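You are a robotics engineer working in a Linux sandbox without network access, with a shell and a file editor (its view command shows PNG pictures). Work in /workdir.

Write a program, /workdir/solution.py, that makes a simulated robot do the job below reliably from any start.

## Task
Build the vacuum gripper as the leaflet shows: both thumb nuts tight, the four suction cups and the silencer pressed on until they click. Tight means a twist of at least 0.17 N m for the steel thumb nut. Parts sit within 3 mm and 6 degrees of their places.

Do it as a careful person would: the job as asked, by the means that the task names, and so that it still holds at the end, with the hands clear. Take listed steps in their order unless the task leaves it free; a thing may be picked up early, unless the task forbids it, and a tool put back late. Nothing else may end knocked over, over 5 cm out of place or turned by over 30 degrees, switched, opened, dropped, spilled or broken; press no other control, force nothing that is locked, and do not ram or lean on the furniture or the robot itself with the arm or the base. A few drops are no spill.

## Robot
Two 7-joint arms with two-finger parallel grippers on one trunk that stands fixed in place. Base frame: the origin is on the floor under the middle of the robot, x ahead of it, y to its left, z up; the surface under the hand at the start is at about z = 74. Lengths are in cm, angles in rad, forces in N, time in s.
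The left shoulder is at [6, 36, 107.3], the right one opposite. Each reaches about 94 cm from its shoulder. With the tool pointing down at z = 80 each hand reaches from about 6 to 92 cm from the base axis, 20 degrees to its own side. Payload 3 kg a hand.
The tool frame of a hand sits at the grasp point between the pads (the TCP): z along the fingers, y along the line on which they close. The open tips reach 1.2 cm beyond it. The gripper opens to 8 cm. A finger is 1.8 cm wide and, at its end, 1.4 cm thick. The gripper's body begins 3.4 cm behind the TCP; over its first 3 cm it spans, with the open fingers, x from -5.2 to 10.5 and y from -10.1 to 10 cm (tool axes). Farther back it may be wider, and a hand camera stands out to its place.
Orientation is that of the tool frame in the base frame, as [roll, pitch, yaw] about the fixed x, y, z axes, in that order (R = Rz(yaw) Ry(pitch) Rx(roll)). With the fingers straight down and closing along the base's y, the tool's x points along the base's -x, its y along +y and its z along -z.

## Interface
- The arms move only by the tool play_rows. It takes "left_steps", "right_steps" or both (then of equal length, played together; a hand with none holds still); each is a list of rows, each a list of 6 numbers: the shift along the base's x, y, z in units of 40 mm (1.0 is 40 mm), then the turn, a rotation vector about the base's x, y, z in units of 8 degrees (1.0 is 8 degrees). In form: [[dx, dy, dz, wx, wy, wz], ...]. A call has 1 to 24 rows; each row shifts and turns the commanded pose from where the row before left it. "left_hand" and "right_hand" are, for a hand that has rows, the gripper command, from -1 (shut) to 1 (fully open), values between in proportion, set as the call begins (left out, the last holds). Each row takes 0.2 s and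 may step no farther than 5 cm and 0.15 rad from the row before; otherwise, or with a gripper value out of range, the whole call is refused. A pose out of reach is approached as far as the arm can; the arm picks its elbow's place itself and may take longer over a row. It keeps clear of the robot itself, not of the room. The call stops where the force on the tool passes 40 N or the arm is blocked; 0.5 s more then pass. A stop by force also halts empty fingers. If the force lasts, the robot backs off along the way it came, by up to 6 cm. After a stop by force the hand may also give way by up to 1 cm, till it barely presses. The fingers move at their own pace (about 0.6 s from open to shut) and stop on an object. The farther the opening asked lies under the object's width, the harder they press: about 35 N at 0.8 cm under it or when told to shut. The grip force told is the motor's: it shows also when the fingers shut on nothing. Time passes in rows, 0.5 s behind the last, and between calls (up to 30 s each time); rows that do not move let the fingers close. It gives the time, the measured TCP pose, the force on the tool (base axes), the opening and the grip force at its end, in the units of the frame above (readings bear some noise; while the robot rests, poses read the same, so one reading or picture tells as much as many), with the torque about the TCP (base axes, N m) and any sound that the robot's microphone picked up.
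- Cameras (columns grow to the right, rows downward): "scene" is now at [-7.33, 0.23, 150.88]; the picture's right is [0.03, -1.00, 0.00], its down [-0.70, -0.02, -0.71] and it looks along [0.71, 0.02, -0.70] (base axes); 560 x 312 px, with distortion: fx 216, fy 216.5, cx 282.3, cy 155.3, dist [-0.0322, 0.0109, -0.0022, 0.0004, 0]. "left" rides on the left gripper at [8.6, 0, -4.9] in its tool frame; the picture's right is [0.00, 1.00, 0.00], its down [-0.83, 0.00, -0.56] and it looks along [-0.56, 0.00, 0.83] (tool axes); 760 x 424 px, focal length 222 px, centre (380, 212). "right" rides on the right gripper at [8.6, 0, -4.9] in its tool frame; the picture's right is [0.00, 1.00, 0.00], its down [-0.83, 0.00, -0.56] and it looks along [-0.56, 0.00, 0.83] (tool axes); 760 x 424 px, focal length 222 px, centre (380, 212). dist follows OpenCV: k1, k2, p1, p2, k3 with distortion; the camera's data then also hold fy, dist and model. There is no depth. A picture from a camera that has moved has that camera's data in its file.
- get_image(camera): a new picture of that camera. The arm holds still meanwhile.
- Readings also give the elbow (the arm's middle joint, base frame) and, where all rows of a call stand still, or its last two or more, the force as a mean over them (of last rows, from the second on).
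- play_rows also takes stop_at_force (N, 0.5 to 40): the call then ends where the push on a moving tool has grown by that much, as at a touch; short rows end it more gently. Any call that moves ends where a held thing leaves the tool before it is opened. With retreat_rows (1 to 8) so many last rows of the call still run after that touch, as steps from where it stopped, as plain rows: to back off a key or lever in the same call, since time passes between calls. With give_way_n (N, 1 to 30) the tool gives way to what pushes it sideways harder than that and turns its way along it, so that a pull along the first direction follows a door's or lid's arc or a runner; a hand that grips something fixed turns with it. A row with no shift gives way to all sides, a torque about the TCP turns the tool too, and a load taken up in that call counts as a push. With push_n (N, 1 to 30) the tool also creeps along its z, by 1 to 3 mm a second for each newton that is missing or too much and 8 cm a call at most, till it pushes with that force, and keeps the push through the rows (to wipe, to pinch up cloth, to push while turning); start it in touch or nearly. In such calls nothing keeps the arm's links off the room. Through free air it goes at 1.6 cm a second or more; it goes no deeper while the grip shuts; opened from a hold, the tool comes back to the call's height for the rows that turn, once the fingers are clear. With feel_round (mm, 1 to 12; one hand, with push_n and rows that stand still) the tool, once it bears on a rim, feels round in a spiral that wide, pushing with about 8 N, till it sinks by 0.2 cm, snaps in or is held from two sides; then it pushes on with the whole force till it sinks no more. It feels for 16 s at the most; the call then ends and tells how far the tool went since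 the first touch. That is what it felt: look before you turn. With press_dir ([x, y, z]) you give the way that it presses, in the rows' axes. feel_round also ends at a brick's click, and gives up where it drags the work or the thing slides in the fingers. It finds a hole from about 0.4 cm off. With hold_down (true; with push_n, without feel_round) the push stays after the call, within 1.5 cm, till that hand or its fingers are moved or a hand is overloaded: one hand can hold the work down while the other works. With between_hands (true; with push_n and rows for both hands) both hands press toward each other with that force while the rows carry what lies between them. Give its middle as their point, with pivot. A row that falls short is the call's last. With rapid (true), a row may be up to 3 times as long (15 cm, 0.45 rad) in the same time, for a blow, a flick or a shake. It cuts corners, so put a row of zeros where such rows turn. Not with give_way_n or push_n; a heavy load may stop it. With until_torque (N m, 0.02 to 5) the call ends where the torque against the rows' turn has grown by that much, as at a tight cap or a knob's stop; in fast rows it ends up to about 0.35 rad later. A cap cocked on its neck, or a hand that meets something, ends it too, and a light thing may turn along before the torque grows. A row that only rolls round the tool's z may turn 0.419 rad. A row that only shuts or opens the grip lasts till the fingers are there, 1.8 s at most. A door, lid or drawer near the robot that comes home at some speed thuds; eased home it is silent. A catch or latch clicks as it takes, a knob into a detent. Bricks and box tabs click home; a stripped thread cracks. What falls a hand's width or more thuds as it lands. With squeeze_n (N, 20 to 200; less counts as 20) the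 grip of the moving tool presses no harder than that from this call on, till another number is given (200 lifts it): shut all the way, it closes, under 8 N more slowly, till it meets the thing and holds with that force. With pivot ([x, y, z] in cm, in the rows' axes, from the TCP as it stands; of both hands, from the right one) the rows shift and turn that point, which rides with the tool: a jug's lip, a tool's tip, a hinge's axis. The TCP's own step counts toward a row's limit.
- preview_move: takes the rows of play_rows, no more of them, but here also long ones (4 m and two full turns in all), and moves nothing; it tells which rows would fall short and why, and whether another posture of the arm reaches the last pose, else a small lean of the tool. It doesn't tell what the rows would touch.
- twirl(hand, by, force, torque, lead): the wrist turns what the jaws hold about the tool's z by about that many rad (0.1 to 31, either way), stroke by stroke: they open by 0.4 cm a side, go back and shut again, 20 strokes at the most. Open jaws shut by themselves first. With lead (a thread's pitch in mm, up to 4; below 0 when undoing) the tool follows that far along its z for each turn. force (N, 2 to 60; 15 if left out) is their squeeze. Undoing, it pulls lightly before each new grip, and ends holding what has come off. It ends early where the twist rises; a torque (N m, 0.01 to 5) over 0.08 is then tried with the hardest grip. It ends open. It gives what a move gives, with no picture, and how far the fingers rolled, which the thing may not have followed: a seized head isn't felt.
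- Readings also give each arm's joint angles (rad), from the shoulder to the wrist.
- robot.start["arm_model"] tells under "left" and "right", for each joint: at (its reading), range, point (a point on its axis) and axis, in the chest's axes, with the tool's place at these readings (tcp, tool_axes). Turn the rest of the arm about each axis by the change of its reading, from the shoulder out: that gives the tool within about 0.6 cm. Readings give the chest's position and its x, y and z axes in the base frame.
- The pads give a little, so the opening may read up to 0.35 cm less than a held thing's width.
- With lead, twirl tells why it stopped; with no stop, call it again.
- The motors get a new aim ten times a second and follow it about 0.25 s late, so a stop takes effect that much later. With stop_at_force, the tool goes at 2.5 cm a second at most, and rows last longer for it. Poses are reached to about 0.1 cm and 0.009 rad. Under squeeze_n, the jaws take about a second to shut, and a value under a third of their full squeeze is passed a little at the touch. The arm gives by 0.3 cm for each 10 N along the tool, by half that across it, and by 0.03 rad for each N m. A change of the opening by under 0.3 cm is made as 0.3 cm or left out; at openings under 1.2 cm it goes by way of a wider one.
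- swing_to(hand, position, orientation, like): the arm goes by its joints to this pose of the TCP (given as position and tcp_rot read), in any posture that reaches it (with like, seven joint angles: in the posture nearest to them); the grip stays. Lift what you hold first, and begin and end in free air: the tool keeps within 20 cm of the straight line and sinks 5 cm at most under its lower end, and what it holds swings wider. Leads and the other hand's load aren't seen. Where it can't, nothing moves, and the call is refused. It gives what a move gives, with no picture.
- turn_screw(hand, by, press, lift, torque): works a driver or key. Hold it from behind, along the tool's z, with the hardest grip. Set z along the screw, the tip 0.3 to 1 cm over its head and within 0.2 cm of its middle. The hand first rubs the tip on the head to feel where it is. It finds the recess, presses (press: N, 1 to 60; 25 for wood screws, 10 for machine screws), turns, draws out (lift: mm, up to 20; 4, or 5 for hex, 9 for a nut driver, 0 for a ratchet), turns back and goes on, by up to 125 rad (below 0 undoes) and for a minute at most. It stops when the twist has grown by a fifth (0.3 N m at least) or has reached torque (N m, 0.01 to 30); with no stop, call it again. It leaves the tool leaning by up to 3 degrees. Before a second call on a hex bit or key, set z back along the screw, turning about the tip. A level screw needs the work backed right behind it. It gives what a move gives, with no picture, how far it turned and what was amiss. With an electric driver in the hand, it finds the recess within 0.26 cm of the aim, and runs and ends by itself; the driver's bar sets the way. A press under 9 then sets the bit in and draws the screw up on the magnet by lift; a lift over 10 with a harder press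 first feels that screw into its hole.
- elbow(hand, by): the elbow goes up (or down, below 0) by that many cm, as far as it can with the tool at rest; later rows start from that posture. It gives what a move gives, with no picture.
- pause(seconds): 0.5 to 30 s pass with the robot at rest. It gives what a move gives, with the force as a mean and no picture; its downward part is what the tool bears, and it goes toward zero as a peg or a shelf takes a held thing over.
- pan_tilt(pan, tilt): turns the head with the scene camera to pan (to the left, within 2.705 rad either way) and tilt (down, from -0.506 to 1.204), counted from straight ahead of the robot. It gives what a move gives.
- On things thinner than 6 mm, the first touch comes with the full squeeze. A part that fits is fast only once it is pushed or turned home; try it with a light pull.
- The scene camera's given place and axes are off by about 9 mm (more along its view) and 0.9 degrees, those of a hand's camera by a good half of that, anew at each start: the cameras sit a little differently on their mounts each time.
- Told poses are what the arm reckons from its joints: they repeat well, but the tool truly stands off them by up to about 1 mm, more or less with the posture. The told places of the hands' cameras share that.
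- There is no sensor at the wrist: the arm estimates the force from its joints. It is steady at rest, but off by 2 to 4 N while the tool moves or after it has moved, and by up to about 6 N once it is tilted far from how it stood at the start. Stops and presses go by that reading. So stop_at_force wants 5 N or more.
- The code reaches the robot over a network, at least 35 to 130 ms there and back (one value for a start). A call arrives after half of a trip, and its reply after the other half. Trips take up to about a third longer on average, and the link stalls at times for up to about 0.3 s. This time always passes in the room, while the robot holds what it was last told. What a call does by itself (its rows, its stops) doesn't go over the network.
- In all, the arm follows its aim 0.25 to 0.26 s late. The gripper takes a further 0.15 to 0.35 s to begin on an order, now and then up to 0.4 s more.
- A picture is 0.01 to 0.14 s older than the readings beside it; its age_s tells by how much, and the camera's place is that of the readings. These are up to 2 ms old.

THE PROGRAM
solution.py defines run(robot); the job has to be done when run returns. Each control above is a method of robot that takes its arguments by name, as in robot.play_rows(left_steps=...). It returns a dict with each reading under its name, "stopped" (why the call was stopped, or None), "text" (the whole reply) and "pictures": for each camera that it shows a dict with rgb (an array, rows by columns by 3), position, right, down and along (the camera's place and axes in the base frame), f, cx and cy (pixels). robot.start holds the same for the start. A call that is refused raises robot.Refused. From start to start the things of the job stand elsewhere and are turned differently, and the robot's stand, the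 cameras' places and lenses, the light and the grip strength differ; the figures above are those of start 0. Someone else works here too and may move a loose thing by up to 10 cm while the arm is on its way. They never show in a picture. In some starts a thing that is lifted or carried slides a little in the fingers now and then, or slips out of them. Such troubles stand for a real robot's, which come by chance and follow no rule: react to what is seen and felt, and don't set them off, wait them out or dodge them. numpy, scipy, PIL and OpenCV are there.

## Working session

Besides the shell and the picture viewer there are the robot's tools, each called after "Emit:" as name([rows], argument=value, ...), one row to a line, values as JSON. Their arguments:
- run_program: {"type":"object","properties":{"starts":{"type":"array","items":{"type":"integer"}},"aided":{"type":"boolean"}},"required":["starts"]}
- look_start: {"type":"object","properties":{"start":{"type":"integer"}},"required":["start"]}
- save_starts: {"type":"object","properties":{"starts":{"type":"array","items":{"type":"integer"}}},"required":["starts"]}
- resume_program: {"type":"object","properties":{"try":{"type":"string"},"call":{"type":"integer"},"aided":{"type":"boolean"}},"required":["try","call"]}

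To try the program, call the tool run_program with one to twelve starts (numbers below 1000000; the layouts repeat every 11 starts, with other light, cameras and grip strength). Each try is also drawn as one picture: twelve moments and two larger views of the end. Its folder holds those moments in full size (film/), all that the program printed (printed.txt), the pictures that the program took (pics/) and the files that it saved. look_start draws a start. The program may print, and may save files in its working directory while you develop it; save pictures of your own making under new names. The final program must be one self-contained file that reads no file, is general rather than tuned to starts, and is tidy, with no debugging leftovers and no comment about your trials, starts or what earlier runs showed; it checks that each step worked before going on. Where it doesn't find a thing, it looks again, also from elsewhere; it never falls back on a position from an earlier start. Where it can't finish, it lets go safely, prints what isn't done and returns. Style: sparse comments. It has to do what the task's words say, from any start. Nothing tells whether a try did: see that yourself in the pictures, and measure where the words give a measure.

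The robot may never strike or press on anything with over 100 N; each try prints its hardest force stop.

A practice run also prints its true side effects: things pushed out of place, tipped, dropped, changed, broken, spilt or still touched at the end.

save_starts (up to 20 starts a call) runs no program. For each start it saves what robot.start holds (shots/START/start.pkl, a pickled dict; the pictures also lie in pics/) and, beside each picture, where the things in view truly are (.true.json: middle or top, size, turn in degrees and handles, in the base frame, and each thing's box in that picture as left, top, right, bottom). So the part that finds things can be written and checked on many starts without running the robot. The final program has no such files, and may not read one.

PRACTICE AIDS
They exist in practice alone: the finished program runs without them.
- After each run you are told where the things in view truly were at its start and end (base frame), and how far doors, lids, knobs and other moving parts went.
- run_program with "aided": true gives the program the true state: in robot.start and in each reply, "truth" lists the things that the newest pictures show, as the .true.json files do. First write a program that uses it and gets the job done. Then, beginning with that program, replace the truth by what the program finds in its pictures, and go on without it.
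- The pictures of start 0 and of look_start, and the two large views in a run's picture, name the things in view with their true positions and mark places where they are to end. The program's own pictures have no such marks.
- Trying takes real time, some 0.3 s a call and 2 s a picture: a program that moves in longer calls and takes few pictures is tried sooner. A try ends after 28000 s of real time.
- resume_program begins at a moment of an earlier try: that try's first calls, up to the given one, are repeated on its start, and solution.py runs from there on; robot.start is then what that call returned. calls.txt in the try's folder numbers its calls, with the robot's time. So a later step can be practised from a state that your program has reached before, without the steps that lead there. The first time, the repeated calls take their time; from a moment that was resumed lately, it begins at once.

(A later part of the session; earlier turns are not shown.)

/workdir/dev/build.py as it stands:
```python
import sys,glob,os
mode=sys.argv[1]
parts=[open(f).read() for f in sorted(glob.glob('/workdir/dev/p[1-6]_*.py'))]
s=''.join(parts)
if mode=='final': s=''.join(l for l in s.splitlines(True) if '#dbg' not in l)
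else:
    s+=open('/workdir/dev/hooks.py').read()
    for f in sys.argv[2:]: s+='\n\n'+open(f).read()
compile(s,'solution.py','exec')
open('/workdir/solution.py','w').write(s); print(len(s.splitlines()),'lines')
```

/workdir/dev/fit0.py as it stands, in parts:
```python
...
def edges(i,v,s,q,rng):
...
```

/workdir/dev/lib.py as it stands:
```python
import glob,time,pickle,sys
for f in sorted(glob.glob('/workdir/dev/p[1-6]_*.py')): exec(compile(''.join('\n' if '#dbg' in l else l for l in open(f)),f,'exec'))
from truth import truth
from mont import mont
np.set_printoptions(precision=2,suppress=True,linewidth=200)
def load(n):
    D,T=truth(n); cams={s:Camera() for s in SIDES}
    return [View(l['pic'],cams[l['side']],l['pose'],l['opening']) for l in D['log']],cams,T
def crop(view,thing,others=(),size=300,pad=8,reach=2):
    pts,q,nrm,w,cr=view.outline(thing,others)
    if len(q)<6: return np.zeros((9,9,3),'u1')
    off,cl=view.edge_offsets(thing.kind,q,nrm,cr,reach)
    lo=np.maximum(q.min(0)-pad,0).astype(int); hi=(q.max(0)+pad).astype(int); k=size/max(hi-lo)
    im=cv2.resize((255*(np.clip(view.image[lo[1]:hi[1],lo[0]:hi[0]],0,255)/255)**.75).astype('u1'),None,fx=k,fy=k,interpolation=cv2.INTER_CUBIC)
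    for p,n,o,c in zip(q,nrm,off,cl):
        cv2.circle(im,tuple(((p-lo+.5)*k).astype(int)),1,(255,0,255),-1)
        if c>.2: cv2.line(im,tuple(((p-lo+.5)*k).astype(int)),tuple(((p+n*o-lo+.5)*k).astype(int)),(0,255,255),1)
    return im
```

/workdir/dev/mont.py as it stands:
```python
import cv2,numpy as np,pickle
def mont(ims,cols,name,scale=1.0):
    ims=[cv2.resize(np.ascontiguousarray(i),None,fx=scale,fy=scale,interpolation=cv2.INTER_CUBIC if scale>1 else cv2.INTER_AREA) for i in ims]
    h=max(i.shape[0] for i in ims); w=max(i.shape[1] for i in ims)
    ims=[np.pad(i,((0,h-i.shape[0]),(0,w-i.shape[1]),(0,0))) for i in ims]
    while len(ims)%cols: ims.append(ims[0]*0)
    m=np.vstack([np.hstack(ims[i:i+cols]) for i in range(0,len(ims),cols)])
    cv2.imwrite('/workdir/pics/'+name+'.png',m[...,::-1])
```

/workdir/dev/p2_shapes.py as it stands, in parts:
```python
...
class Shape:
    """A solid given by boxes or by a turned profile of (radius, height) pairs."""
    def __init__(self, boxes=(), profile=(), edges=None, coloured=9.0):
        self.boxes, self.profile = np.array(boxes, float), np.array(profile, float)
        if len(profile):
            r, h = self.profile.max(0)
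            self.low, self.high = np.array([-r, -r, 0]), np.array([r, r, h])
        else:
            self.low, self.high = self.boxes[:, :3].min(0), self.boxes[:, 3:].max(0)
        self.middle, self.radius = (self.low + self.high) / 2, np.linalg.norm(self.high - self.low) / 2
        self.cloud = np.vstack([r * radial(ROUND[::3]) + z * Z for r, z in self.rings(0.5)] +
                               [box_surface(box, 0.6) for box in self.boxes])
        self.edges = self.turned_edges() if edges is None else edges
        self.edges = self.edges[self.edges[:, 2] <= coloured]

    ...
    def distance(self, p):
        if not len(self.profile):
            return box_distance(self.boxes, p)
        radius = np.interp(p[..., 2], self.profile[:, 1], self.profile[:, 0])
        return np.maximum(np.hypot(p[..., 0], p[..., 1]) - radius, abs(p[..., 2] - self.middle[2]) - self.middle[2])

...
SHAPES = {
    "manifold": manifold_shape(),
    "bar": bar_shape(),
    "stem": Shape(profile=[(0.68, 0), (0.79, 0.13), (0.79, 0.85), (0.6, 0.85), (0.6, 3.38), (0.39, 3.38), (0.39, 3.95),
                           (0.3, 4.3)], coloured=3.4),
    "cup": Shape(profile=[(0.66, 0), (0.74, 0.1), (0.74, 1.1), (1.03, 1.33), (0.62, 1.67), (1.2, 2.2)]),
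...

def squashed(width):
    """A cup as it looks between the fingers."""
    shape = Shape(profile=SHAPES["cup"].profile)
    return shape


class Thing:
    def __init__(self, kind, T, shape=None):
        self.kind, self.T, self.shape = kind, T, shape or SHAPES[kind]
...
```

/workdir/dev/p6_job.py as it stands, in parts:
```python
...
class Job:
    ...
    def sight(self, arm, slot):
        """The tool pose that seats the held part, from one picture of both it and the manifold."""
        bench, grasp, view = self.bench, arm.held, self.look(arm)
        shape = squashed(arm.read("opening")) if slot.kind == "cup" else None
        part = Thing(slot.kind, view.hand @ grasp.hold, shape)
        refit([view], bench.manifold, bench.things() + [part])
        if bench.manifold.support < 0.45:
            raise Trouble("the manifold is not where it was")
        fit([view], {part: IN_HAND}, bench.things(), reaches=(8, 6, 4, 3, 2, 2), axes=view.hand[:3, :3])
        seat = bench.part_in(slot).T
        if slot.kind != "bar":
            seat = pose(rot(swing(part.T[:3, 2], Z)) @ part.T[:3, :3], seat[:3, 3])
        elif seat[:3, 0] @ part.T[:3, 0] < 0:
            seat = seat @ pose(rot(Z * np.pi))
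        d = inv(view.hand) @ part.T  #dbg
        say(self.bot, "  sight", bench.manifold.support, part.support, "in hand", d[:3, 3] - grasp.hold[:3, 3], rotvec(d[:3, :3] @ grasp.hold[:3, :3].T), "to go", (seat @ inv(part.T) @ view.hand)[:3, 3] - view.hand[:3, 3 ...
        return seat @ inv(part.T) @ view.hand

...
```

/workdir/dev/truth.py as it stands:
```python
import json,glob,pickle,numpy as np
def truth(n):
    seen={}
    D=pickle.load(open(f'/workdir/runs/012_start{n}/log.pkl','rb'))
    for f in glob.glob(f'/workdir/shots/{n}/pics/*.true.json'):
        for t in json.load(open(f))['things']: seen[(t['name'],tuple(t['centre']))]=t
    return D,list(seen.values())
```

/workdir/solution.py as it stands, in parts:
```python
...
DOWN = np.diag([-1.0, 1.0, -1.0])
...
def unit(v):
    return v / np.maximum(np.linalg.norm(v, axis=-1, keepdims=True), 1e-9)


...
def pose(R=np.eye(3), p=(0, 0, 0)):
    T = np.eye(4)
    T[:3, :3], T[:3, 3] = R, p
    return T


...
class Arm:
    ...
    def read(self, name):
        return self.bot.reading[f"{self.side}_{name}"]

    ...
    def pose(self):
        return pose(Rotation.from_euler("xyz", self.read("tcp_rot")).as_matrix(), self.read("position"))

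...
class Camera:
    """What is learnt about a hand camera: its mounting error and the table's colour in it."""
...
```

```bash
cd /workdir/dev; python - <<'E'
s=open('p2_shapes.py').read()
s=s.replace('''def squashed(width):
    """A cup as it looks between the fingers."""
    shape = Shape(profile=SHAPES["cup"].profile)
    return shape
''','''def squashed(width):
    """A cup as it looks between fingers that close along its y."""
    shape = Shape(profile=SHAPES["cup"].profile)
    shape.scale = np.array([1, min(width / 2.3, 1), 1])
    shape.edges[:, :6] *= np.tile(shape.scale, 2)
    shape.edges[:, 6:12] = unit(shape.edges[:, 6:12].reshape(-1, 2, 3) / shape.scale).reshape(-1, 6)
    return shape
''')
s=s.replace("        self.boxes, self.profile = np.array(boxes, float), np.array(profile, float)\n","        self.boxes, self.profile, self.scale = np.array(boxes, float), np.array(profile, float), np.ones(3)\n")
s=s.replace("        radius = np.interp(p[..., 2], self.profile[:, 1], self.profile[:, 0])\n","        p = p / self.scale\n        radius = np.interp(p[..., 2], self.profile[:, 1], self.profile[:, 0])\n")
open('p2_shapes.py','w').write(s)
s=open('p6_job.py').read()
s=s.replace('''        shape = squashed(arm.read("opening")) if slot.kind == "cup" else None
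        part = Thing(slot.kind, view.hand @ grasp.hold, shape)
''','''        part = Thing(slot.kind, view.hand @ grasp.hold)
        if slot.kind == "cup":
            part = Thing("cup", view.hand @ pose(DOWN, grasp.hold[:3, 3]), squashed(arm.read("opening")))
''')
open('p6_job.py','w').write(s)
E
cat > d4.py <<'E'
from lib import *
L=pickle.load(open('/workdir/runs/011_start0/log.pkl','rb')); ims=[]
cam=Camera(); cam.error=pickle.load(open('fit0.pkl','rb'))[0][0]; v0=load(0)[1]['left']; cam.table=v0.table
for l in L:
    o=l['o']; s=l['side']; print(l['tag'],s,o.get(s+'_position'),o.get(s+'_opening'),[k for k in o][:3])
E
python d4.py; sed -n '/^def run/,$p' ../runs/011_start0/solution.py; head -12 ../runs/011_start0/printed.txt | cut -c1-200
```

```text
g left None None ['stopped', 'taken', 'truth']
h left None None ['stopped', 'taken', 'truth']
i left None None ['stopped', 'taken', 'truth']
p left None None ['stopped', 'taken', 'truth']
r left None None ['stopped', 'taken', 'truth']
g left None None ['stopped', 'taken', 'truth']
h left None None ['stopped', 'taken', 'truth']
i left None None ['stopped', 'taken', 'truth']
p left None None ['stopped', 'taken', 'truth']
r left None None ['stopped', 'taken', 'truth']
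def run(robot):
    t0=time.time()
    o=robot.pause(seconds=0.5); robot.start.update(o)
    L = X(robot,'left'); Rr = X(robot,'right')
    def st(o): print('     cup',[c for c in tr(o,'cup') if c[0][1]>0 and c[0][0]<75],'man',tr(o,'manif')[0][:2],round(time.time()-t0))
    L.to([70.7,9.4,85],L.R,fine=False)
    for (x,y),z,(tx,ty) in [((64.5,12.15),75.35,(70.42,4.8)),((71.34,20.37),75.8,(71.1,13.98))]:
        R=DOWN if z<75.5 else rz(-1.57)@DOWN
        L.to([x,y,84],R,W(3.6),fine=False); L.to([x,y,z],R,tag='at'); o=L.grip(0); snap(L,'g'); st(o)
        L.to([x,y,84],R,fine=False); L.to([tx,ty,84],R,fine=False); L.to([tx,ty,z+5.6],R,tag='hover'); snap(L,'h')
        o=L.rows([[0,0,-0.15]]*12,'ins',stop_at_force=6); snap(L,'i'); st(o)
        for k in range(7):
            o=L.rows([[0,0,-0.2]],'press'); st(o)
            if 'click' in o['text'] or o['left_ft_force'][2]>32: break
        snap(L,'p')
        o=L.grip(3.6); snap(L,'r'); st(o)
        L.to([tx,ty,85],R,fine=False)
    dump()
at 232.9 [64.44, 12.18, 75.29] [0.004 0.002 0.004] F [-0.5, -0.9, 1.9] T [0.29, -0.22, -0.08] op 3.48 0.0 []
grip 234.3 [64.45, 12.18, 75.3] [0.004 0.002 0.004] F [-0.3, -0.8, 2.1] T [0.27, -0.22, -0.08] op 1.52 34.6 []
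     cup [([70.4, 4.8, 77.1], 74.0, 0), ([71.1, 14.0, 77.1], -11.0, 0), ([71.3, 20.4, 75.1], -26.0, 0), ([64.5, 12.2, 75.1], 116.0, 0)] man ([73.5, 7.4, 76.2], -94.0) 15
hover 237.9 [70.41, 4.82, 80.92] [-0.002  0.001 -0.   ] F [-0.2, -0.1, 1.7] T [0.26, -0.03, 0.06] op 2.09 36.1 []
ins 241.1 [70.45, 4.78, 79.79] [-0.002  0.001 -0.002] F [0.9, -0.7, 1.4] T [0.29, 0.19, 0.01] op 2.24 35.2 ['stopped in row 12 (left hand): the force on the tool changed by as much as was asked']
     cup [([70.4, 4.8, 77.2], 74.0, 1), ([71.1, 14.0, 77.1], -11.0, 0), ([71.3, 20.4, 75.1], -26.0, 0), ([70.5, 4.8, 79.6], 116.0, 0)] man ([73.5, 7.4, 76.2], -94.0) 39
press 242.0 [70.46, 4.77, 79.78] [-0.002  0.001 -0.002] F [0.0, -0.4, 4.1] T [0.29, 0.21, 0.02] op 2.24 35.7 []
     cup [([70.4, 4.8, 77.2], 74.0, 1), ([71.1, 14.0, 77.1], -11.0, 0), ([71.3, 20.4, 75.1], -26.0, 0), ([70.5, 4.8, 79.6], 116.0, 0)] man ([73.5, 7.4, 76.2], -94.0) 44
press 242.8 [70.48, 4.73, 79.77] [-0.002  0.001 -0.002] F [-0.9, -0.5, 7.6] T [0.32, 0.21, 0.04] op 2.24 35.1 []
     cup [([70.4, 4.7, 77.1], 74.0, 1), ([71.1, 14.0, 77.1], -11.0, 0), ([71.3, 20.4, 75.1], -26.0, 0), ([70.5, 4.7, 79.6], 116.0, 0)] man ([73.5, 7.4, 76.2], -94.0) 49
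press 243.6 [70.46, 4.76, 79.75] [-0.004 -0.002 -0.002] F [-0.7, -0.6, 10.4] T [0.3, 0.17, 0.06] op 2.24 34.9 []
     cup [([70.4, 4.8, 77.1], 74.0, 1), ([71.1, 14.0, 77.1], -11.0, 0), ([71.3, 20.4, 75.1], -26.0, 0), ([70.5, 4.8, 79.6], 116.0, 0)] man ([73.5, 7.4, 76.2], -94.0) 54
```

```bash
cd /workdir/dev; python build.py dev
```

```text
1475 lines
```

Emit:
run_program(starts=[4,0,1,6], aided=true)

```text
start 4: the program ran to its end; ended at 1131 s after 881 calls; force stops 0; side effects: vg cup0 is still touched; picture: runs/015_start4/film.png
truly, at the start (base frame, cm): gripper manifold middle [61.5, -4.2, 76.2], turned -94.0 degrees; brass cup stem middle [73.6, -12.3, 76.1], turned 90.0 degrees; brass cup stem middle [74.1, 24.3, 76.1], turned 120.0 degrees; brass cup stem middle [60.0, 8.2, 76.1], turned -22.0 degrees; brass cup stem middle [85.1, -10.1, 76.1], turned -45.0 degrees; clamp bar middle [77.2, -4.6, 74.5], turned -1.0 degrees; clamp bar middle [63.1, 19.4, 74.5], turned -116.0 degrees; suction cup middle [72.1, -38.2, 75.1], turned -34.0 degrees; suction cup middle [79.5, -19.9, 75.1], turned 73.0 degrees; suction cup middle [71.8, 2.2, 75.1], turned -174.0 degrees; suction cup middle [60.5, -17.7, 75.1], turned -60.0 degrees; steel thumb nut middle [59.9, -25.6, 74.7], turned -89.0 degrees; steel thumb nut middle [70.0, -16.3, 74.7], turned -109.0 degrees; silencer cartridge middle [81.0, 1.2, 74.7], turned -55.0 degrees; silencer block middle [67.0, -22.0, 74.9], turned -90.0 degrees; stem block middle [82.0, 11.0, 74.7], turned -90.0 degrees
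truly, at the end (base frame, cm): gripper manifold middle [66.4, 2.1, 76.2], turned 84.0 degrees; brass cup stem middle [63.8, 5.2, 77.1], turned -89.0 degrees; brass cup stem middle [62.9, -4.0, 77.1], turned -83.0 degrees; brass cup stem middle [68.7, -4.5, 77.1], turned 133.0 degrees; brass cup stem middle [69.6, 4.6, 77.1], turned 85.0 degrees; clamp bar middle [63.3, 0.7, 76.3], turned -96.0 degrees; clamp bar middle [69.1, 0.0, 76.3], turned 85.0 degrees; suction cup middle [43.8, -46.1, 96.7], turned 13.0 degrees; suction cup middle [79.5, -19.9, 75.1], turned 73.0 degrees; suction cup middle [74.4, -1.1, 75.1], turned -19.0 degrees; suction cup middle [60.5, -17.7, 75.1], turned -60.0 degrees; steel thumb nut middle [69.1, 0.1, 77.5], turned -75.0 degrees; steel thumb nut middle [63.3, 0.6, 77.5], turned 47.0 degrees; silencer cartridge middle [81.0, 1.2, 74.7], turned -55.0 degrees; silencer block middle [67.0, -22.0, 74.9], turned -90.0 degrees
Looking again: a nut has been moved
Looking again: a nut has been moved
Looking again: the manifold is not where it was
Not done: cup
Not done: cup
Not done: cup
Not done: cup
Not done: silencer

start 0: the program ran to its end; ended at 2217 s after 1919 calls; force stops 0; side effects: none; picture: runs/015_start0/film.png
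truly, at the start (base frame, cm): gripper manifold middle [73.6, 6.5, 76.2], turned -94.0 degrees; brass cup stem middle [58.1, 8.5, 76.1], turned 74.0 degrees; brass cup stem middle [86.1, 2.6, 76.1], turned 50.0 degrees; brass cup stem middle [77.2, 34.5, 76.1], turned -14.0 degrees; brass cup stem middle [92.0, -12.2, 76.1], turned -96.0 degrees; clamp bar middle [63.1, 35.3, 74.5], turned 16.0 degrees; clamp bar middle [82.7, 12.1, 74.5], turned -105.0 degrees; suction cup middle [71.3, 20.4, 75.1], turned -26.0 degrees; suction cup middle [64.5, 12.2, 75.1], turned 116.0 degrees; suction cup middle [70.6, -29.8, 75.1], turned 26.0 degrees; suction cup middle [62.4, -21.5, 75.1], turned 21.0 degrees; steel thumb nut middle [68.9, -14.6, 74.7], turned 30.0 degrees; steel thumb nut middle [60.9, -3.8, 74.7], turned -53.0 degrees; silencer cartridge middle [61.7, 20.8, 74.7], turned -95.0 degrees; silencer block middle [67.0, -7.0, 74.9], turned -90.0 degrees; cup board middle [80.5, -14.0, 74.7], turned -90.0 degrees
truly, at the end (base frame, cm): gripper manifold middle [72.3, 6.8, 76.2], turned -139.0 degrees; brass cup stem middle [75.3, 13.2, 77.1], turned 36.0 degrees; brass cup stem middle [79.1, 8.8, 77.1], turned 16.0 degrees; brass cup stem middle [72.1, 2.8, 77.1], turned -77.0 degrees; brass cup stem middle [68.3, 7.2, 77.1], turned -132.0 degrees; clamp bar middle [71.8, 10.1, 76.3], turned -139.0 degrees; clamp bar middle [75.6, 5.8, 76.3], turned -139.0 degrees; suction cup middle [71.3, 20.4, 75.1], turned -26.0 degrees; suction cup middle [64.5, 12.2, 75.1], turned 116.0 degrees; suction cup middle [70.6, -29.8, 75.1], turned 26.0 degrees; suction cup middle [62.4, -21.5, 75.1], turned 21.0 degrees; steel thumb nut middle [71.8, 10.2, 77.5], turned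 96.0 degrees; steel thumb nut middle [75.6, 5.8, 77.5], turned -43.0 degrees; silencer cartridge middle [61.7, 20.8, 74.7], turned -95.0 degrees
Looking again: a nut has been moved
Looking again: the fingers did not close on the nut
Looking again: the nut does not sit as it should
Not done: nut
Not done: cup
Not done: cup
Not done: cup
Not done: cup
Not done: silencer

start 1: the program ran to its end; ended at 273 s after 142 calls; force stops 0; side effects: none; picture: runs/015_start1/film.png
truly, at the start (base frame, cm): gripper manifold middle [80.4, 6.4, 76.2], turned -95.0 degrees; brass cup stem middle [86.9, 39.6, 76.1], turned 48.0 degrees; brass cup stem middle [64.8, 12.3, 76.1], turned 97.0 degrees; brass cup stem middle [73.5, 20.8, 76.1], turned 49.0 degrees; brass cup stem middle [62.5, 17.1, 76.1], turned 173.0 degrees; clamp bar middle [59.8, 41.7, 74.5], turned -91.0 degrees; clamp bar middle [65.1, 37.7, 74.5], turned -78.0 degrees; suction cup middle [67.5, 16.3, 75.1], turned 42.0 degrees; suction cup middle [64.7, -18.1, 75.1], turned -76.0 degrees; suction cup middle [65.8, 3.1, 75.1], turned -166.0 degrees; suction cup middle [60.5, -5.2, 75.1], turned -22.0 degrees; steel thumb nut middle [69.5, 28.0, 74.7], turned -128.0 degrees; steel thumb nut middle [89.3, -20.3, 74.7], turned 95.0 degrees; silencer cartridge middle [86.9, 21.0, 74.7], turned -175.0 degrees; silencer block middle [67.0, -2.0, 74.9], turned -90.0 degrees; cup board middle [80.5, -9.0, 74.7], turned -90.0 degrees
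truly, at the end (base frame, cm): gripper manifold middle [74.5, 8.3, 76.2], turned -95.0 degrees; brass cup stem middle [71.4, 5.8, 77.1], turned 64.0 degrees; brass cup stem middle [72.2, 15.0, 77.1], turned 106.0 degrees; brass cup stem middle [77.9, 14.5, 77.1], turned 44.0 degrees; brass cup stem middle [76.9, 3.7, 76.4], turned -11.0 degrees; clamp bar middle [59.8, 41.7, 74.5], turned -91.0 degrees; clamp bar middle [65.1, 37.7, 74.5], turned -78.0 degrees; suction cup middle [67.5, 16.3, 75.1], turned 42.0 degrees; suction cup middle [64.7, -18.1, 75.1], turned -76.0 degrees; suction cup middle [65.8, 3.1, 75.1], turned -166.0 degrees; suction cup middle [60.5, -5.2, 75.1], turned -22.0 degrees; steel thumb nut middle [69.5, 28.0, 74.7], turned -128.0 degrees; silencer cartridge middle [86.9, 21.0, 74.7], turned -175.0 degrees
Looking again: the stem slipped out of the fingers
Looking again: no way was found to take a stem
Looking again: no way was found to take a stem
Not done: stem
Not done: bar
Not done: bar
Not done: nut
Not done: nut
Not done: cup
Not done: cup
Not done: cup
Not done: cup
Not done: silencer

start 6: the program ran to its end; ended at 2613 s after 2581 calls; force stops 0; side effects: vg cup1 is still touched; picture: runs/015_start6/film.png
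truly, at the start (base frame, cm): gripper manifold middle [69.7, 9.9, 76.2], turned 156.0 degrees; brass cup stem middle [66.2, 40.2, 76.1], turned -28.0 degrees; brass cup stem middle [65.7, 28.5, 76.1], turned -175.0 degrees; brass cup stem middle [57.0, 14.9, 76.1], turned 126.0 degrees; brass cup stem middle [71.3, 27.2, 76.1], turned -14.0 degrees; clamp bar middle [57.4, 28.1, 74.5], turned -92.0 degrees; clamp bar middle [66.6, 22.7, 74.5], turned -177.0 degrees; suction cup middle [82.2, 18.0, 75.1], turned 167.0 degrees; suction cup middle [69.5, -17.8, 74.9], turned -75.0 degrees; suction cup middle [84.4, 5.9, 75.1], turned 145.0 degrees; suction cup middle [89.2, 20.1, 75.1], turned 165.0 degrees; steel thumb nut middle [89.0, 11.7, 74.7], turned -140.0 degrees; steel thumb nut middle [60.6, -19.1, 74.7], turned -16.0 degrees; silencer cartridge middle [77.4, 22.7, 74.7], turned -15.0 degrees; silencer block middle [67.0, -2.0, 74.9], turned -90.0 degrees; cup board middle [78.1, -14.1, 74.7], turned -118.0 degrees
truly, at the end (base frame, cm): gripper manifold middle [68.5, 8.0, 76.2], turned 148.0 degrees; brass cup stem middle [67.7, 12.0, 77.1], turned -58.0 degrees; brass cup stem middle [75.5, 7.0, 77.1], turned 164.0 degrees; brass cup stem middle [64.6, 7.0, 77.1], turned 113.0 degrees; brass cup stem middle [72.4, 2.1, 77.1], turned -58.0 degrees; clamp bar middle [71.6, 9.4, 76.3], turned -33.0 degrees; clamp bar middle [68.5, 4.5, 76.3], turned 148.0 degrees; suction cup middle [75.5, 7.0, 79.5], turned 77.0 degrees; suction cup middle [45.1, 46.1, 96.6], turned 58.0 degrees; suction cup middle [84.4, 5.9, 75.1], turned 145.0 degrees; suction cup middle [89.2, 20.1, 75.1], turned 165.0 degrees; steel thumb nut middle [68.5, 4.6, 77.5], turned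 -162.0 degrees; steel thumb nut middle [71.6, 9.5, 77.5], turned -21.0 degrees; silencer cartridge middle [77.4, 22.7, 74.7], turned -15.0 degrees
Looking again: the nut does not sit as it should
Looking again: the fingers did not close on the nut
Looking again: the hands cannot meet to turn the cup up
Not done: cup
Not done: cup
Not done: cup
Not done: silencer
```

```bash
cd /workdir/runs; for n in 4 1; do echo == $n; cut -c1-230 015_start$n/trace.txt | awk '/stroke/{c++; if(c>22 && c%12) next} /opening/{if(c>0 && prev ~ /stroke/) {prev=$0; next}} {prev=$0; print}' | head -130; done
```

```text
== 4
[18 v12 t13] survey [61.74 -2.38] -94.07 0.93 lacking {} bar[77.3, -4.5]:0.92 bar[63.0, 19.5]:0.97 ste[85.2, -10.0]:0.92 ste[60.0, 8.2]:0.88 ste[73.7, -12.3]:0.92 ste[74.1, 24.4]:0.95 nut[70.1, -16.3]:0.98 nut[60.0, -25.6]:0.94 cu
[21 v13 t50] take stem left [74.21 24.33 76.15] seen 0.91 [ 0.08 -0.04 -0.  ] [ 0.  0. -1.]
[25 v13 t56]   opening 1.18 [0.3, 2.3, 0.1]
[27 v14 t59]   sight 0.88 0.78 in hand [-0.02  0.04 -0.01] [-0.  0. -0.] to go [-0.06  0.09 -5.25]
[29 v15 t61]   sight 0.64 0.58 in hand [-0.05  0.03 -0.  ] [-0. -0.  0.] to go [ 0.03  0.03 -1.43]
[32 v15 t66]   insert None [-0.04 -0.02  0.01] [2.1, 2.2, 0.7]
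[35 v16 t67]   sits True True 0.8 0.7 [-0.01 -0.04 -0.04]
[37 v17 t71] take stem left [60.03  8.23 76.15] seen 0.89 [ 0.02  0.03 -0.  ] [ 0.  0. -1.]
[41 v17 t77]   opening 1.18 [-0.2, 3.2, 0.6]
[43 v18 t79]   sight 0.86 0.78 in hand [-0.01  0.06 -0.  ] [-0.  0.  0.] to go [ 0.06 -0.01 -5.68]
[45 v19 t82] TROUBLE a nut has been moved
[64 v31 t99] survey [61.68 -2.37] -93.67 0.93 lacking {} bar[63.0, 19.5]:0.95 bar[77.3, -4.5]:0.93 ste[73.7, -12.3]:0.93 ste[85.2, -10.0]:0.92 nut[70.1, -16.3]:0.98 nut[60.0, -25.6]:0.93 cup[72.2, -38.2]:0.96 cup[71.8, 2.2]:0.96 c
[68 v31 t120] set down None [ 0.06 -0.09  0.05] [-0.1, 1.8, 1.1] [69.17 13.22 76.6 ]
[71 v32 t124] take stem left [69.25 13.23 76.16] seen 0.88 [-0.02  0.11 -0.  ] [ 0.  0. -1.]
[75 v32 t131]   opening 1.22 [-0.3, 2.2, 1.6]
[77 v33 t134]   sight 0.9 0.82 in hand [-0.06 -0.   -0.  ] [ 0. -0.  0.] to go [-0.01  0.02 -5.74]
[79 v34 t136]   sight 0.78 0.62 in hand [-0.04 -0.03 -0.01] [0. 0. 0.] to go [ 0.01 -0.02 -1.42]
[80 v34 t138]   insert stopped in row 5 (left hand): the force on the tool changed by as much as was asked; the commanded pose now lies on the row's line, as far along as the tool got [0.03 0.05 0.62] [0.5, 1.5, 0.6]
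[81 v34 t145]   felt [-0.42  0.35  0.01] [-0.3, 3.4, -0.3] 
[83 v34 t147]   insert None [-0.44  0.32  0.06] [-1.0, 3.2, -0.8]
[86 v35 t149]   sits True True 0.87 0.72 [ 0.    0.01 -0.03]
[89 v36 t158] take stem right [ 73.74 -12.25  76.15] seen 0.79 [ 0.02  0.01 -0.  ] [ 0.  0. -1.]
[93 v36 t164]   opening 1.18 [2.6, 0.4, 0.5]
[95 v37 t167]   sight 0.94 0.49 in hand [-0.08 -0.04 -0.  ] [ 0. -0.  0.] to go [-0.01 -0.07 -5.67]
[97 v38 t169]   sight 0.91 0.36 in hand [-0.01 -0.03  0.  ] [0. 0. 0.] to go [-0.07  0.04 -1.4 ]
[99 v38 t172]   insert None [0.02 0.03 0.02] [1.5, 0.0, -0.5]
[102 v39 t174]   sits True True 0.93 0.74 [ 0.04 -0.    0.05]
[104 v40 t178] take stem right [ 85.13 -10.08  76.15] seen 0.71 [-0.1  -0.07 -0.  ] [ 0.34  0.02 -0.94]
[108 v40 t184]   opening 1.18 [0.7, 0.3, 0.3]
[111 v40 t189] set down None [-0.03  0.02  0.  ] [1.1, 1.0, 3.2] [ 75.86 -11.47  76.57]
[114 v41 t193] take stem right [ 76.02 -11.54  76.23] seen 0.85 [0.08 0.01 0.  ] [ 0.  0. -1.]
[118 v41 t199]   opening 1.18 [0.8, 0.4, -1.2]
[120 v42 t202]   sight 0.93 0.7 in hand [-0.07 -0.06  0.01] [ 0. -0.  0.] to go [-0.03  0.06 -5.7 ]
[122 v43 t204]   sight 0.88 0.31 in hand [ 0.08 -0.04  0.02] [0. 0. 0.] to go [-0.02  0.19 -1.4 ]
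[124 v43 t207]   insert stopped in row 5 (right hand): the force on the tool changed by as much as was asked; the commanded pose now lies on the row's line, as far along as the tool got [ 0.02 -0.01  0.75] [1.5, 0.4, -0.8]
[125 v43 t211]   felt [-0.02 -0.19  0.01] [2.0, 0.3, 0.5] 
[127 v43 t212]   insert None [-0.04 -0.17  0.03] [2.6, 0.3, 0.8]
[130 v44 t214]   sits True True 0.95 0.73 [ 0.01  0.01 -0.03]
[132 v45 t218] take bar right [77.34 -4.53 74.5 ] seen 0.8 [ 0.05 -0.03 -0.  ] [ 0.  0. -1.]
[136 v45 t225]   opening 2.18 [0.3, -0.1, 0.3]
[138 v46 t228]   sight 0.91 0.84 in hand [ 0.09 -0.05 -0.  ] [-0.   -0.01 -0.  ] to go [-0.09  0.11 -4.98]
[140 v47 t230]   sight 0.88 0.75 in hand [ 0.1  -0.06  0.01] [-0.   -0.01 -0.  ] to go [-0.02  0.   -4.08]
[141 v47 t233]   insert None [ 0.02 -0.02 -0.01] [1.4, 0.5, -0.8]
[144 v48 t235]   sits True True 0.93 0.93 [ 0.06 -0.02 -0.06]
[147 v49 t242] take bar left [63.04 19.5  74.5 ] seen 0.92 [0.01 0.   0.  ] [ 0.  0. -1.]
[151 v49 t249]   opening 2.18 [-0.1, 0.8, 0.2]
[153 v50 t252]   sight 0.96 0.94 in hand [-0.06  0.07 -0.04] [0. 0. 0.] to go [-0.09  0.18 -4.95]
[155 v51 t254]   sight 0.95 0.93 in hand [-0.07  0.07 -0.01] [0. 0. 0.] to go [-0.03 -0.   -4.14]
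[156 v51 t258]   insert None [-0.01  0.    0.04] [-0.1, 1.3, 3.0]
[159 v52 t259]   sits True True 0.91 0.92 [-0.02  0.04  0.01]
[162 v53 t266] take nut right [ 70.08 -16.18  74.7 ] seen 0.92 [-0.02  0.1  -0.  ] [ 0.  0. -1.]
[166 v53 t273]   opening 2.37 [1.6, 1.3, 0.3]
[168 v54 t276]   sight 0.93 0.85 in hand [-0.15 -0.04 -0.01] [-0.    0.01  0.  ] to go [ 0.05 -0.18 -3.92]
[170 v55 t278]   sight 0.87 0.83 in hand [-0.14 -0.03 -0.01] [-0.    0.01  0.  ] to go [-0.08  0.04 -2.29]
[172 v55 t281]   insert stopped in row 6 (right hand): the force on the tool changed by as much as was asked; the commanded pose now lies on the row's line, as far along as the tool got [-0.06  0.08 -0.04] [1.0, 1.3, 0.9]
[177 v55 t289]   opening 2.4 [0.7, -0.2, -0.4]
[180 v55 t292]   stroke 0.02 stopped in row 2 (right hand): the torque grew by the amount asked; the commanded pose is now the measured one twist 0.04 [2.5, -0.3, -1.5]
[186 v55 t300]   stroke 0.85 None twist -0.01 [1.4, -0.5, -0.5]
[194 v55 t314]   stroke 1.68 None twist -0.02 [1.8, -1.8, -0.3]
[202 v55 t327]   stroke 2.52 None twist 0.0 [-0.1, 0.2, -0.3]
[210 v55 t342]   stroke 3.35 None twist 0.07 [1.3, 1.3, -0.5]
[218 v55 t355]   stroke 4.18 None twist -0.03 [1.7, -1.7, -1.0]
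[226 v55 t368]   stroke 4.62 stopped in row 8 (right hand): the torque grew by the amount asked; the commanded pose is now the measured one twist 0.02 [1.5, 1.1, -0.1]
[234 v55 t386]   stroke 5.16 None twist -0.03 [-0.6, -0.7, 0.3]
[242 v55 t404]   stroke 5.66 stopped in row 23 (right hand): the torque grew by the amount asked; the commanded pose is now the measured one twist 0.01 [0.1, 1.1, -0.2]
[250 v55 t419]   stroke 6.0 stopped in row 17 (right hand): the torque grew by the amount asked; the commanded pose is now the measured one twist 0.0 [1.0, -0.9, -0.9]
[258 v55 t433]   stroke 6.54 None twist 0.26 [1.0, 0.6, 0.4]
[266 v55 t444]   stroke 6.61 None twist 0.38 [0.1, 0.2, -2.1]
[269 v56 t446] TROUBLE a nut has been moved
[288 v68 t462] survey [66.82 -0.94] 115.52 0.87 lacking {} nut[60.0, -25.6]:0.94 cup[72.2, -38.2]:0.95 cup[60.6, -17.7]:0.94 cup[79.6, -19.9]:0.95 cup[74.5, -1.0]:0.90 sil[81.1, 1.3]L:0.88
[291 v69 t478] take nut right [ 60.04 -25.54  74.7 ] seen 0.92 [ 0.    0.03 -0.  ] [ 0.  0. -1.]
[295 v69 t485]   opening 2.37 [1.8, 0.4, -1.0]
[297 v70 t488]   sight 0.93 0.81 in hand [-0.05 -0.03 -0.  ] [-0. -0.  0.] to go [-0.08 -0.1  -3.97]
[299 v71 t490]   sight 0.94 0.82 in hand [-0.08 -0.03 -0.01] [-0. -0. -0.] to go [-0.01  0.04 -2.17]
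[302 v71 t494]   insert None [-0.06  0.07 -0.03] [0.4, 2.5, -2.4]
[307 v71 t500]   opening 2.4 [2.7, 0.6, 1.3]
[310 v71 t508]   stroke 0.83 None twist -0.01 [1.0, -0.9, -1.5]
[318 v71 t521]   stroke 1.66 None twist -0.1 [1.6, -1.4, -0.7]
[326 v71 t537]   stroke 2.5 None twist 0.0 [0.3, 0.2, -2.9]
[334 v71 t550]   stroke 3.33 None twist -0.01 [0.9, 1.1, -1.0]
[341 v71 t560]   stroke 3.38 stopped in row 3 (right hand): the torque grew by the amount asked; the commanded pose is now the measured one twist 0.02 [2.0, 0.2, -1.5]
[349 v71 t571]   stroke 4.22 None twist 0.05 [1.1, -1.1, -0.5]
[357 v71 t586]   stroke 5.05 None twist -0.01 [1.8, -0.2, -1.6]
[365 v71 t603]   stroke 5.49 stopped in row 21 (right hand): the torque grew by the amount asked; the commanded pose is now the measured one twist -0.02 [1.3, 1.9, 0.2]
[373 v71 t615]   stroke 5.68 stopped in row 11 (right hand): the torque grew by the amount asked; the commanded pose is now the measured one twist -0.09 [0.0, 1.3, -0.9]
[381 v71 t627]   stroke 6.05 stopped in row 18 (right hand): the torque grew by the amount asked; the commanded pose is now the measured one twist -0.1 [0.9, -0.1, -1.2]
[392 v71 t640]   opening 2.37 [0.5, -1.8, -1.5]
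[395 v71 t642]   stroke 6.08 stopped in row 3 (right hand): the torque grew by the amount asked; the commanded pose is now the measured one twist -0.2 [1.0, -0.9, -0.8]
[408 v71 t655]   opening 2.4 [0.9, 1.8, -1.6]
[416 v71 t663]   opening 2.4 [1.2, 0.0, -1.1]
[424 v71 t670]   opening 2.37 [-0.8, -0.1, 1.6]
[432 v71 t678]   opening 2.37 [0.8, -0.1, -0.1]
[438 v71 t684]   opening 2.4 [0.0, -0.7, -0.4]
[446 v71 t693]   opening 2.37 [2.1, 0.1, -0.5]
[454 v71 t701]   opening 2.4 [-0.3, 1.2, -0.1]
[461 v71 t708]   opening 2.4 [0.8, -1.0, -1.6]
[469 v71 t716]   opening 2.4 [-1.8, 1.4, -1.2]
[475 v71 t722]   opening 2.37 [1.4, -0.4, 1.4]
[483 v71 t731]   opening 2.37 [0.7, -1.4, 0.0]
[486 v71 t734]   stroke 6.35 stopped in row 3 (right hand): the torque grew by the amount asked; the commanded pose is now the measured one twist -0.39 [1.2, 0.5, -2.5]
[498 v71 t747]   opening 2.37 [2.5, -0.8, -1.7]
[504 v71 t752]   opening 2.37 [-1.4, -1.1, -0.4]
[512 v71 t760]   opening 2.37 [2.3, -0.4, -0.5]
[520 v71 t767]   opening 2.37 [-0.6, 0.5, -0.1]
[528 v71 t775]   opening 2.34 [-0.4, -0.3, -3.3]
[536 v71 t782]   opening 2.37 [0.3, 0.8, -1.1]
[544 v71 t790]   opening 2.37 [2.0, -1.1, -2.8]
[552 v71 t798]   opening 2.4 [1.7, -1.6, 0.7]
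[560 v71 t805]   opening 2.37 [0.5, -0.6, 0.4]
[568 v71 t813]   opening 2.37 [-0.2, -0.3, -0.7]
[576 v71 t820]   opening 2.34 [-0.4, -0.8, -1.2]
[579 v71 t823]   stroke 6.56 stopped in row 3 (right hand): the torque grew by the amount asked; the commanded pose is now the measured one twist -0.13 [0.2, 0.1, -2.6]
[592 v71 t838]   opening 2.4 [0.8, -0.4, -0.3]
[598 v71 t843]   opening 2.4 [-2.4, -0.7, 0.6]
[606 v71 t851]   opening 2.4 [1.3, -0.7, 0.5]
[614 v71 t859]   opening 2.4 [1.3, 0.7, 0.7]
[622 v71 t866]   opening 2.37 [1.7, -0.3, -0.3]
[630 v71 t874]   opening 2.4 [1.1, 2.2, -0.2]
[638 v71 t881]   opening 2.4 [1.6, -0.1, 1.3]
[646 v71 t889]   opening 2.4 [1.3, 1.0, 0.6]
[652 v71 t895]   opening 2.37 [1.6, -2.1, -1.3]
[660 v71 t903]   opening 2.4 [0.0, -1.7, -1.7]
[668 v71 t911]   opening 2.4 [0.3, -0.9, -0.5]
[671 v71 t914]   stroke 6.93 stopped in row 2 (right hand): the torque grew by the amount asked; the commanded pose is now the measured one twist -0.1 [1.1, -0.6, 0.3]
[681 v71 t925]   opening 2.4 [-1.1, -0.5, -1.0]
[689 v71 t932]   opening 2.4 [-3.4, -1.1, 1.7]
[697 v71 t940]   opening 2.4 [2.4, -0.9, -2.1]
[703 v71 t945]   opening 2.4 [0.8, -1.2, -1.9]
[711 v71 t954]   opening 2.37 [-0.3, -1.1, -0.9]
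[719 v71 t961]   opening 2.37 [0.9, -1.3, -0.8]
== 1
[19 v12 t16] survey [80.53  8.19] -95.06 0.95 lacking {} bar[65.2, 37.7]:0.97 bar[59.8, 41.8]:0.97 ste[64.8, 12.2]:0.87 ste[73.5, 20.8]:0.92 ste[87.0, 39.6]:0.87 ste[62.5, 17.0]:0.86 nut[69.6, 28.0]:0.98 nut[89.2, -20.3]:0.92 cup[
[19 v12 t16] haul [-6  2  0] []
[22 v13 t51] take manifold left [80.4  6.4 76.2] seen 0.87 [ 0.03  0.   -0.  ] [ 0.  0. -1.]
[24 v13 t54]   opening 0.54 [-0.8, 0.2, 1.1]
[45 v25 t76] survey [74.64 10.1 ] -95.42 0.97 lacking {} bar[65.2, 37.7]:0.98 bar[59.8, 41.8]:0.98 ste[87.0, 39.6]:0.94 ste[64.8, 12.2]:0.88 ste[73.5, 20.8]:0.91 ste[62.5, 17.0]:0.88 nut[69.6, 28.0]:0.98 nut[89.2, -20.3]:0.92 cup[
[48 v26 t104] take stem left [73.49 20.74 76.15] seen 0.9 [ 0.01 -0.02 -0.  ] [ 0.  0. -1.]
[50 v26 t108]   opening 1.19 [0.4, 0.5, 1.0]
[52 v27 t110]   sight 0.84 0.83 in hand [-0.08 -0.04 -0.01] [ 0. -0.  0.] to go [-0.09 -0.01 -5.23]
[54 v28 t113]   sight 0.7 0.6 in hand [-0.1  -0.02 -0.02] [ 0. -0.  0.] to go [ 0.   -0.03 -1.44]
[55 v28 t115]   insert None [ 0.01  0.07 -0.04] [-0.3, -0.5, 1.0]
[58 v29 t117]   sits True True 0.82 0.63 [ 0.01  0.01 -0.09]
[60 v30 t120] take stem left [62.49 17.02 76.15] seen 0.85 [-0.  0. -0.] [ 0.  0. -1.]
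[62 v30 t124]   opening 1.19 [-1.4, -0.1, 0.1]
[64 v31 t127]   sight 0.89 0.83 in hand [-0.05 -0.04 -0.01] [ 0.  0. -0.] to go [-0.02  0.21 -5.7 ]
[65 v31 t129] TROUBLE the stem slipped out of the fingers
[84 v43 t145] survey [74.65 10.09] -95.36 0.96 lacking {} bar[65.2, 37.7]:0.97 bar[59.8, 41.8]:0.98 ste[87.0, 39.6]:0.93 ste[64.8, 12.2]:0.87 ste[76.9, 3.7]L:0.83 nut[69.6, 28.0]:0.98 nut[89.2, -20.3]:0.92 cup[60.5, -5.3]:0.95 cup
[87 v44 t180] take stem left [64.78 12.19 76.15] seen 0.9 [-0.   -0.01 -0.  ] [ 0.  0. -1.]
[89 v44 t184]   opening 1.19 [-0.2, -0.3, 0.7]
[91 v45 t186]   sight 0.78 0.77 in hand [ 0.   -0.02  0.  ] [0. 0. 0.] to go [ 0.04  0.   -5.72]
[93 v46 t189]   sight 0.83 0.47 in hand [-0.02 -0.01 -0.  ] [ 0. -0. -0.] to go [ 0.03  0.   -1.35]
[94 v46 t191]   insert None [-0.01  0.01 -0.01] [0.0, -0.1, 1.2]
[97 v47 t193]   sits True True 0.86 0.72 [ 0.01 -0.   -0.05]
[99 v48 t196] take stem left [87.   39.54 76.15] seen 0.91 [-0.01 -0.03 -0.  ] [ 0.19 -0.04 -0.98]
[103 v48 t203]   opening 1.19 [-1.0, -0.1, 0.3]
[106 v48 t209] set down None [-0.01  0.09 -0.02] [-0.6, 1.5, 0.1] [67.89 -8.78 76.59]
[109 v49 t212] take stem left [67.91 -8.74 76.15] seen 0.83 [-0.04 -0.03 -0.  ] [ 0.  0. -1.]
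[113 v49 t219]   opening 1.19 [0.2, -0.7, 0.4]
[115 v50 t222]   sight 0.92 0.77 in hand [-0.08 -0.04 -0.01] [ 0. -0.  0.] to go [ 0.01  0.01 -5.7 ]
[117 v51 t224]   sight 0.9 0.56 in hand [-0.01 -0.02  0.  ] [ 0. -0. -0.] to go [ 0.02  0.01 -1.43]
[118 v51 t225]   insert None [0.01 0.02 0.02] [0.1, -0.7, -0.9]
[121 v52 t228]   sits True True 0.94 0.53 [-0.01 -0.01 -0.05]
[121 v52 t228] TROUBLE no way was found to take a stem
[140 v64 t244] survey [74.64 10.1 ] -95.39 0.94 lacking {} bar[65.2, 37.7]:0.97 bar[59.8, 41.8]:0.97 ste[76.9, 3.7]L:0.83 nut[69.6, 28.0]:0.98 nut[89.2, -20.3]:0.91 cup[60.5, -5.3]:0.94 cup[65.7, 3.1]:0.92 cup[67.5, 16.3]:0.95 cup
[140 v64 t244] TROUBLE no way was found to take a stem
```

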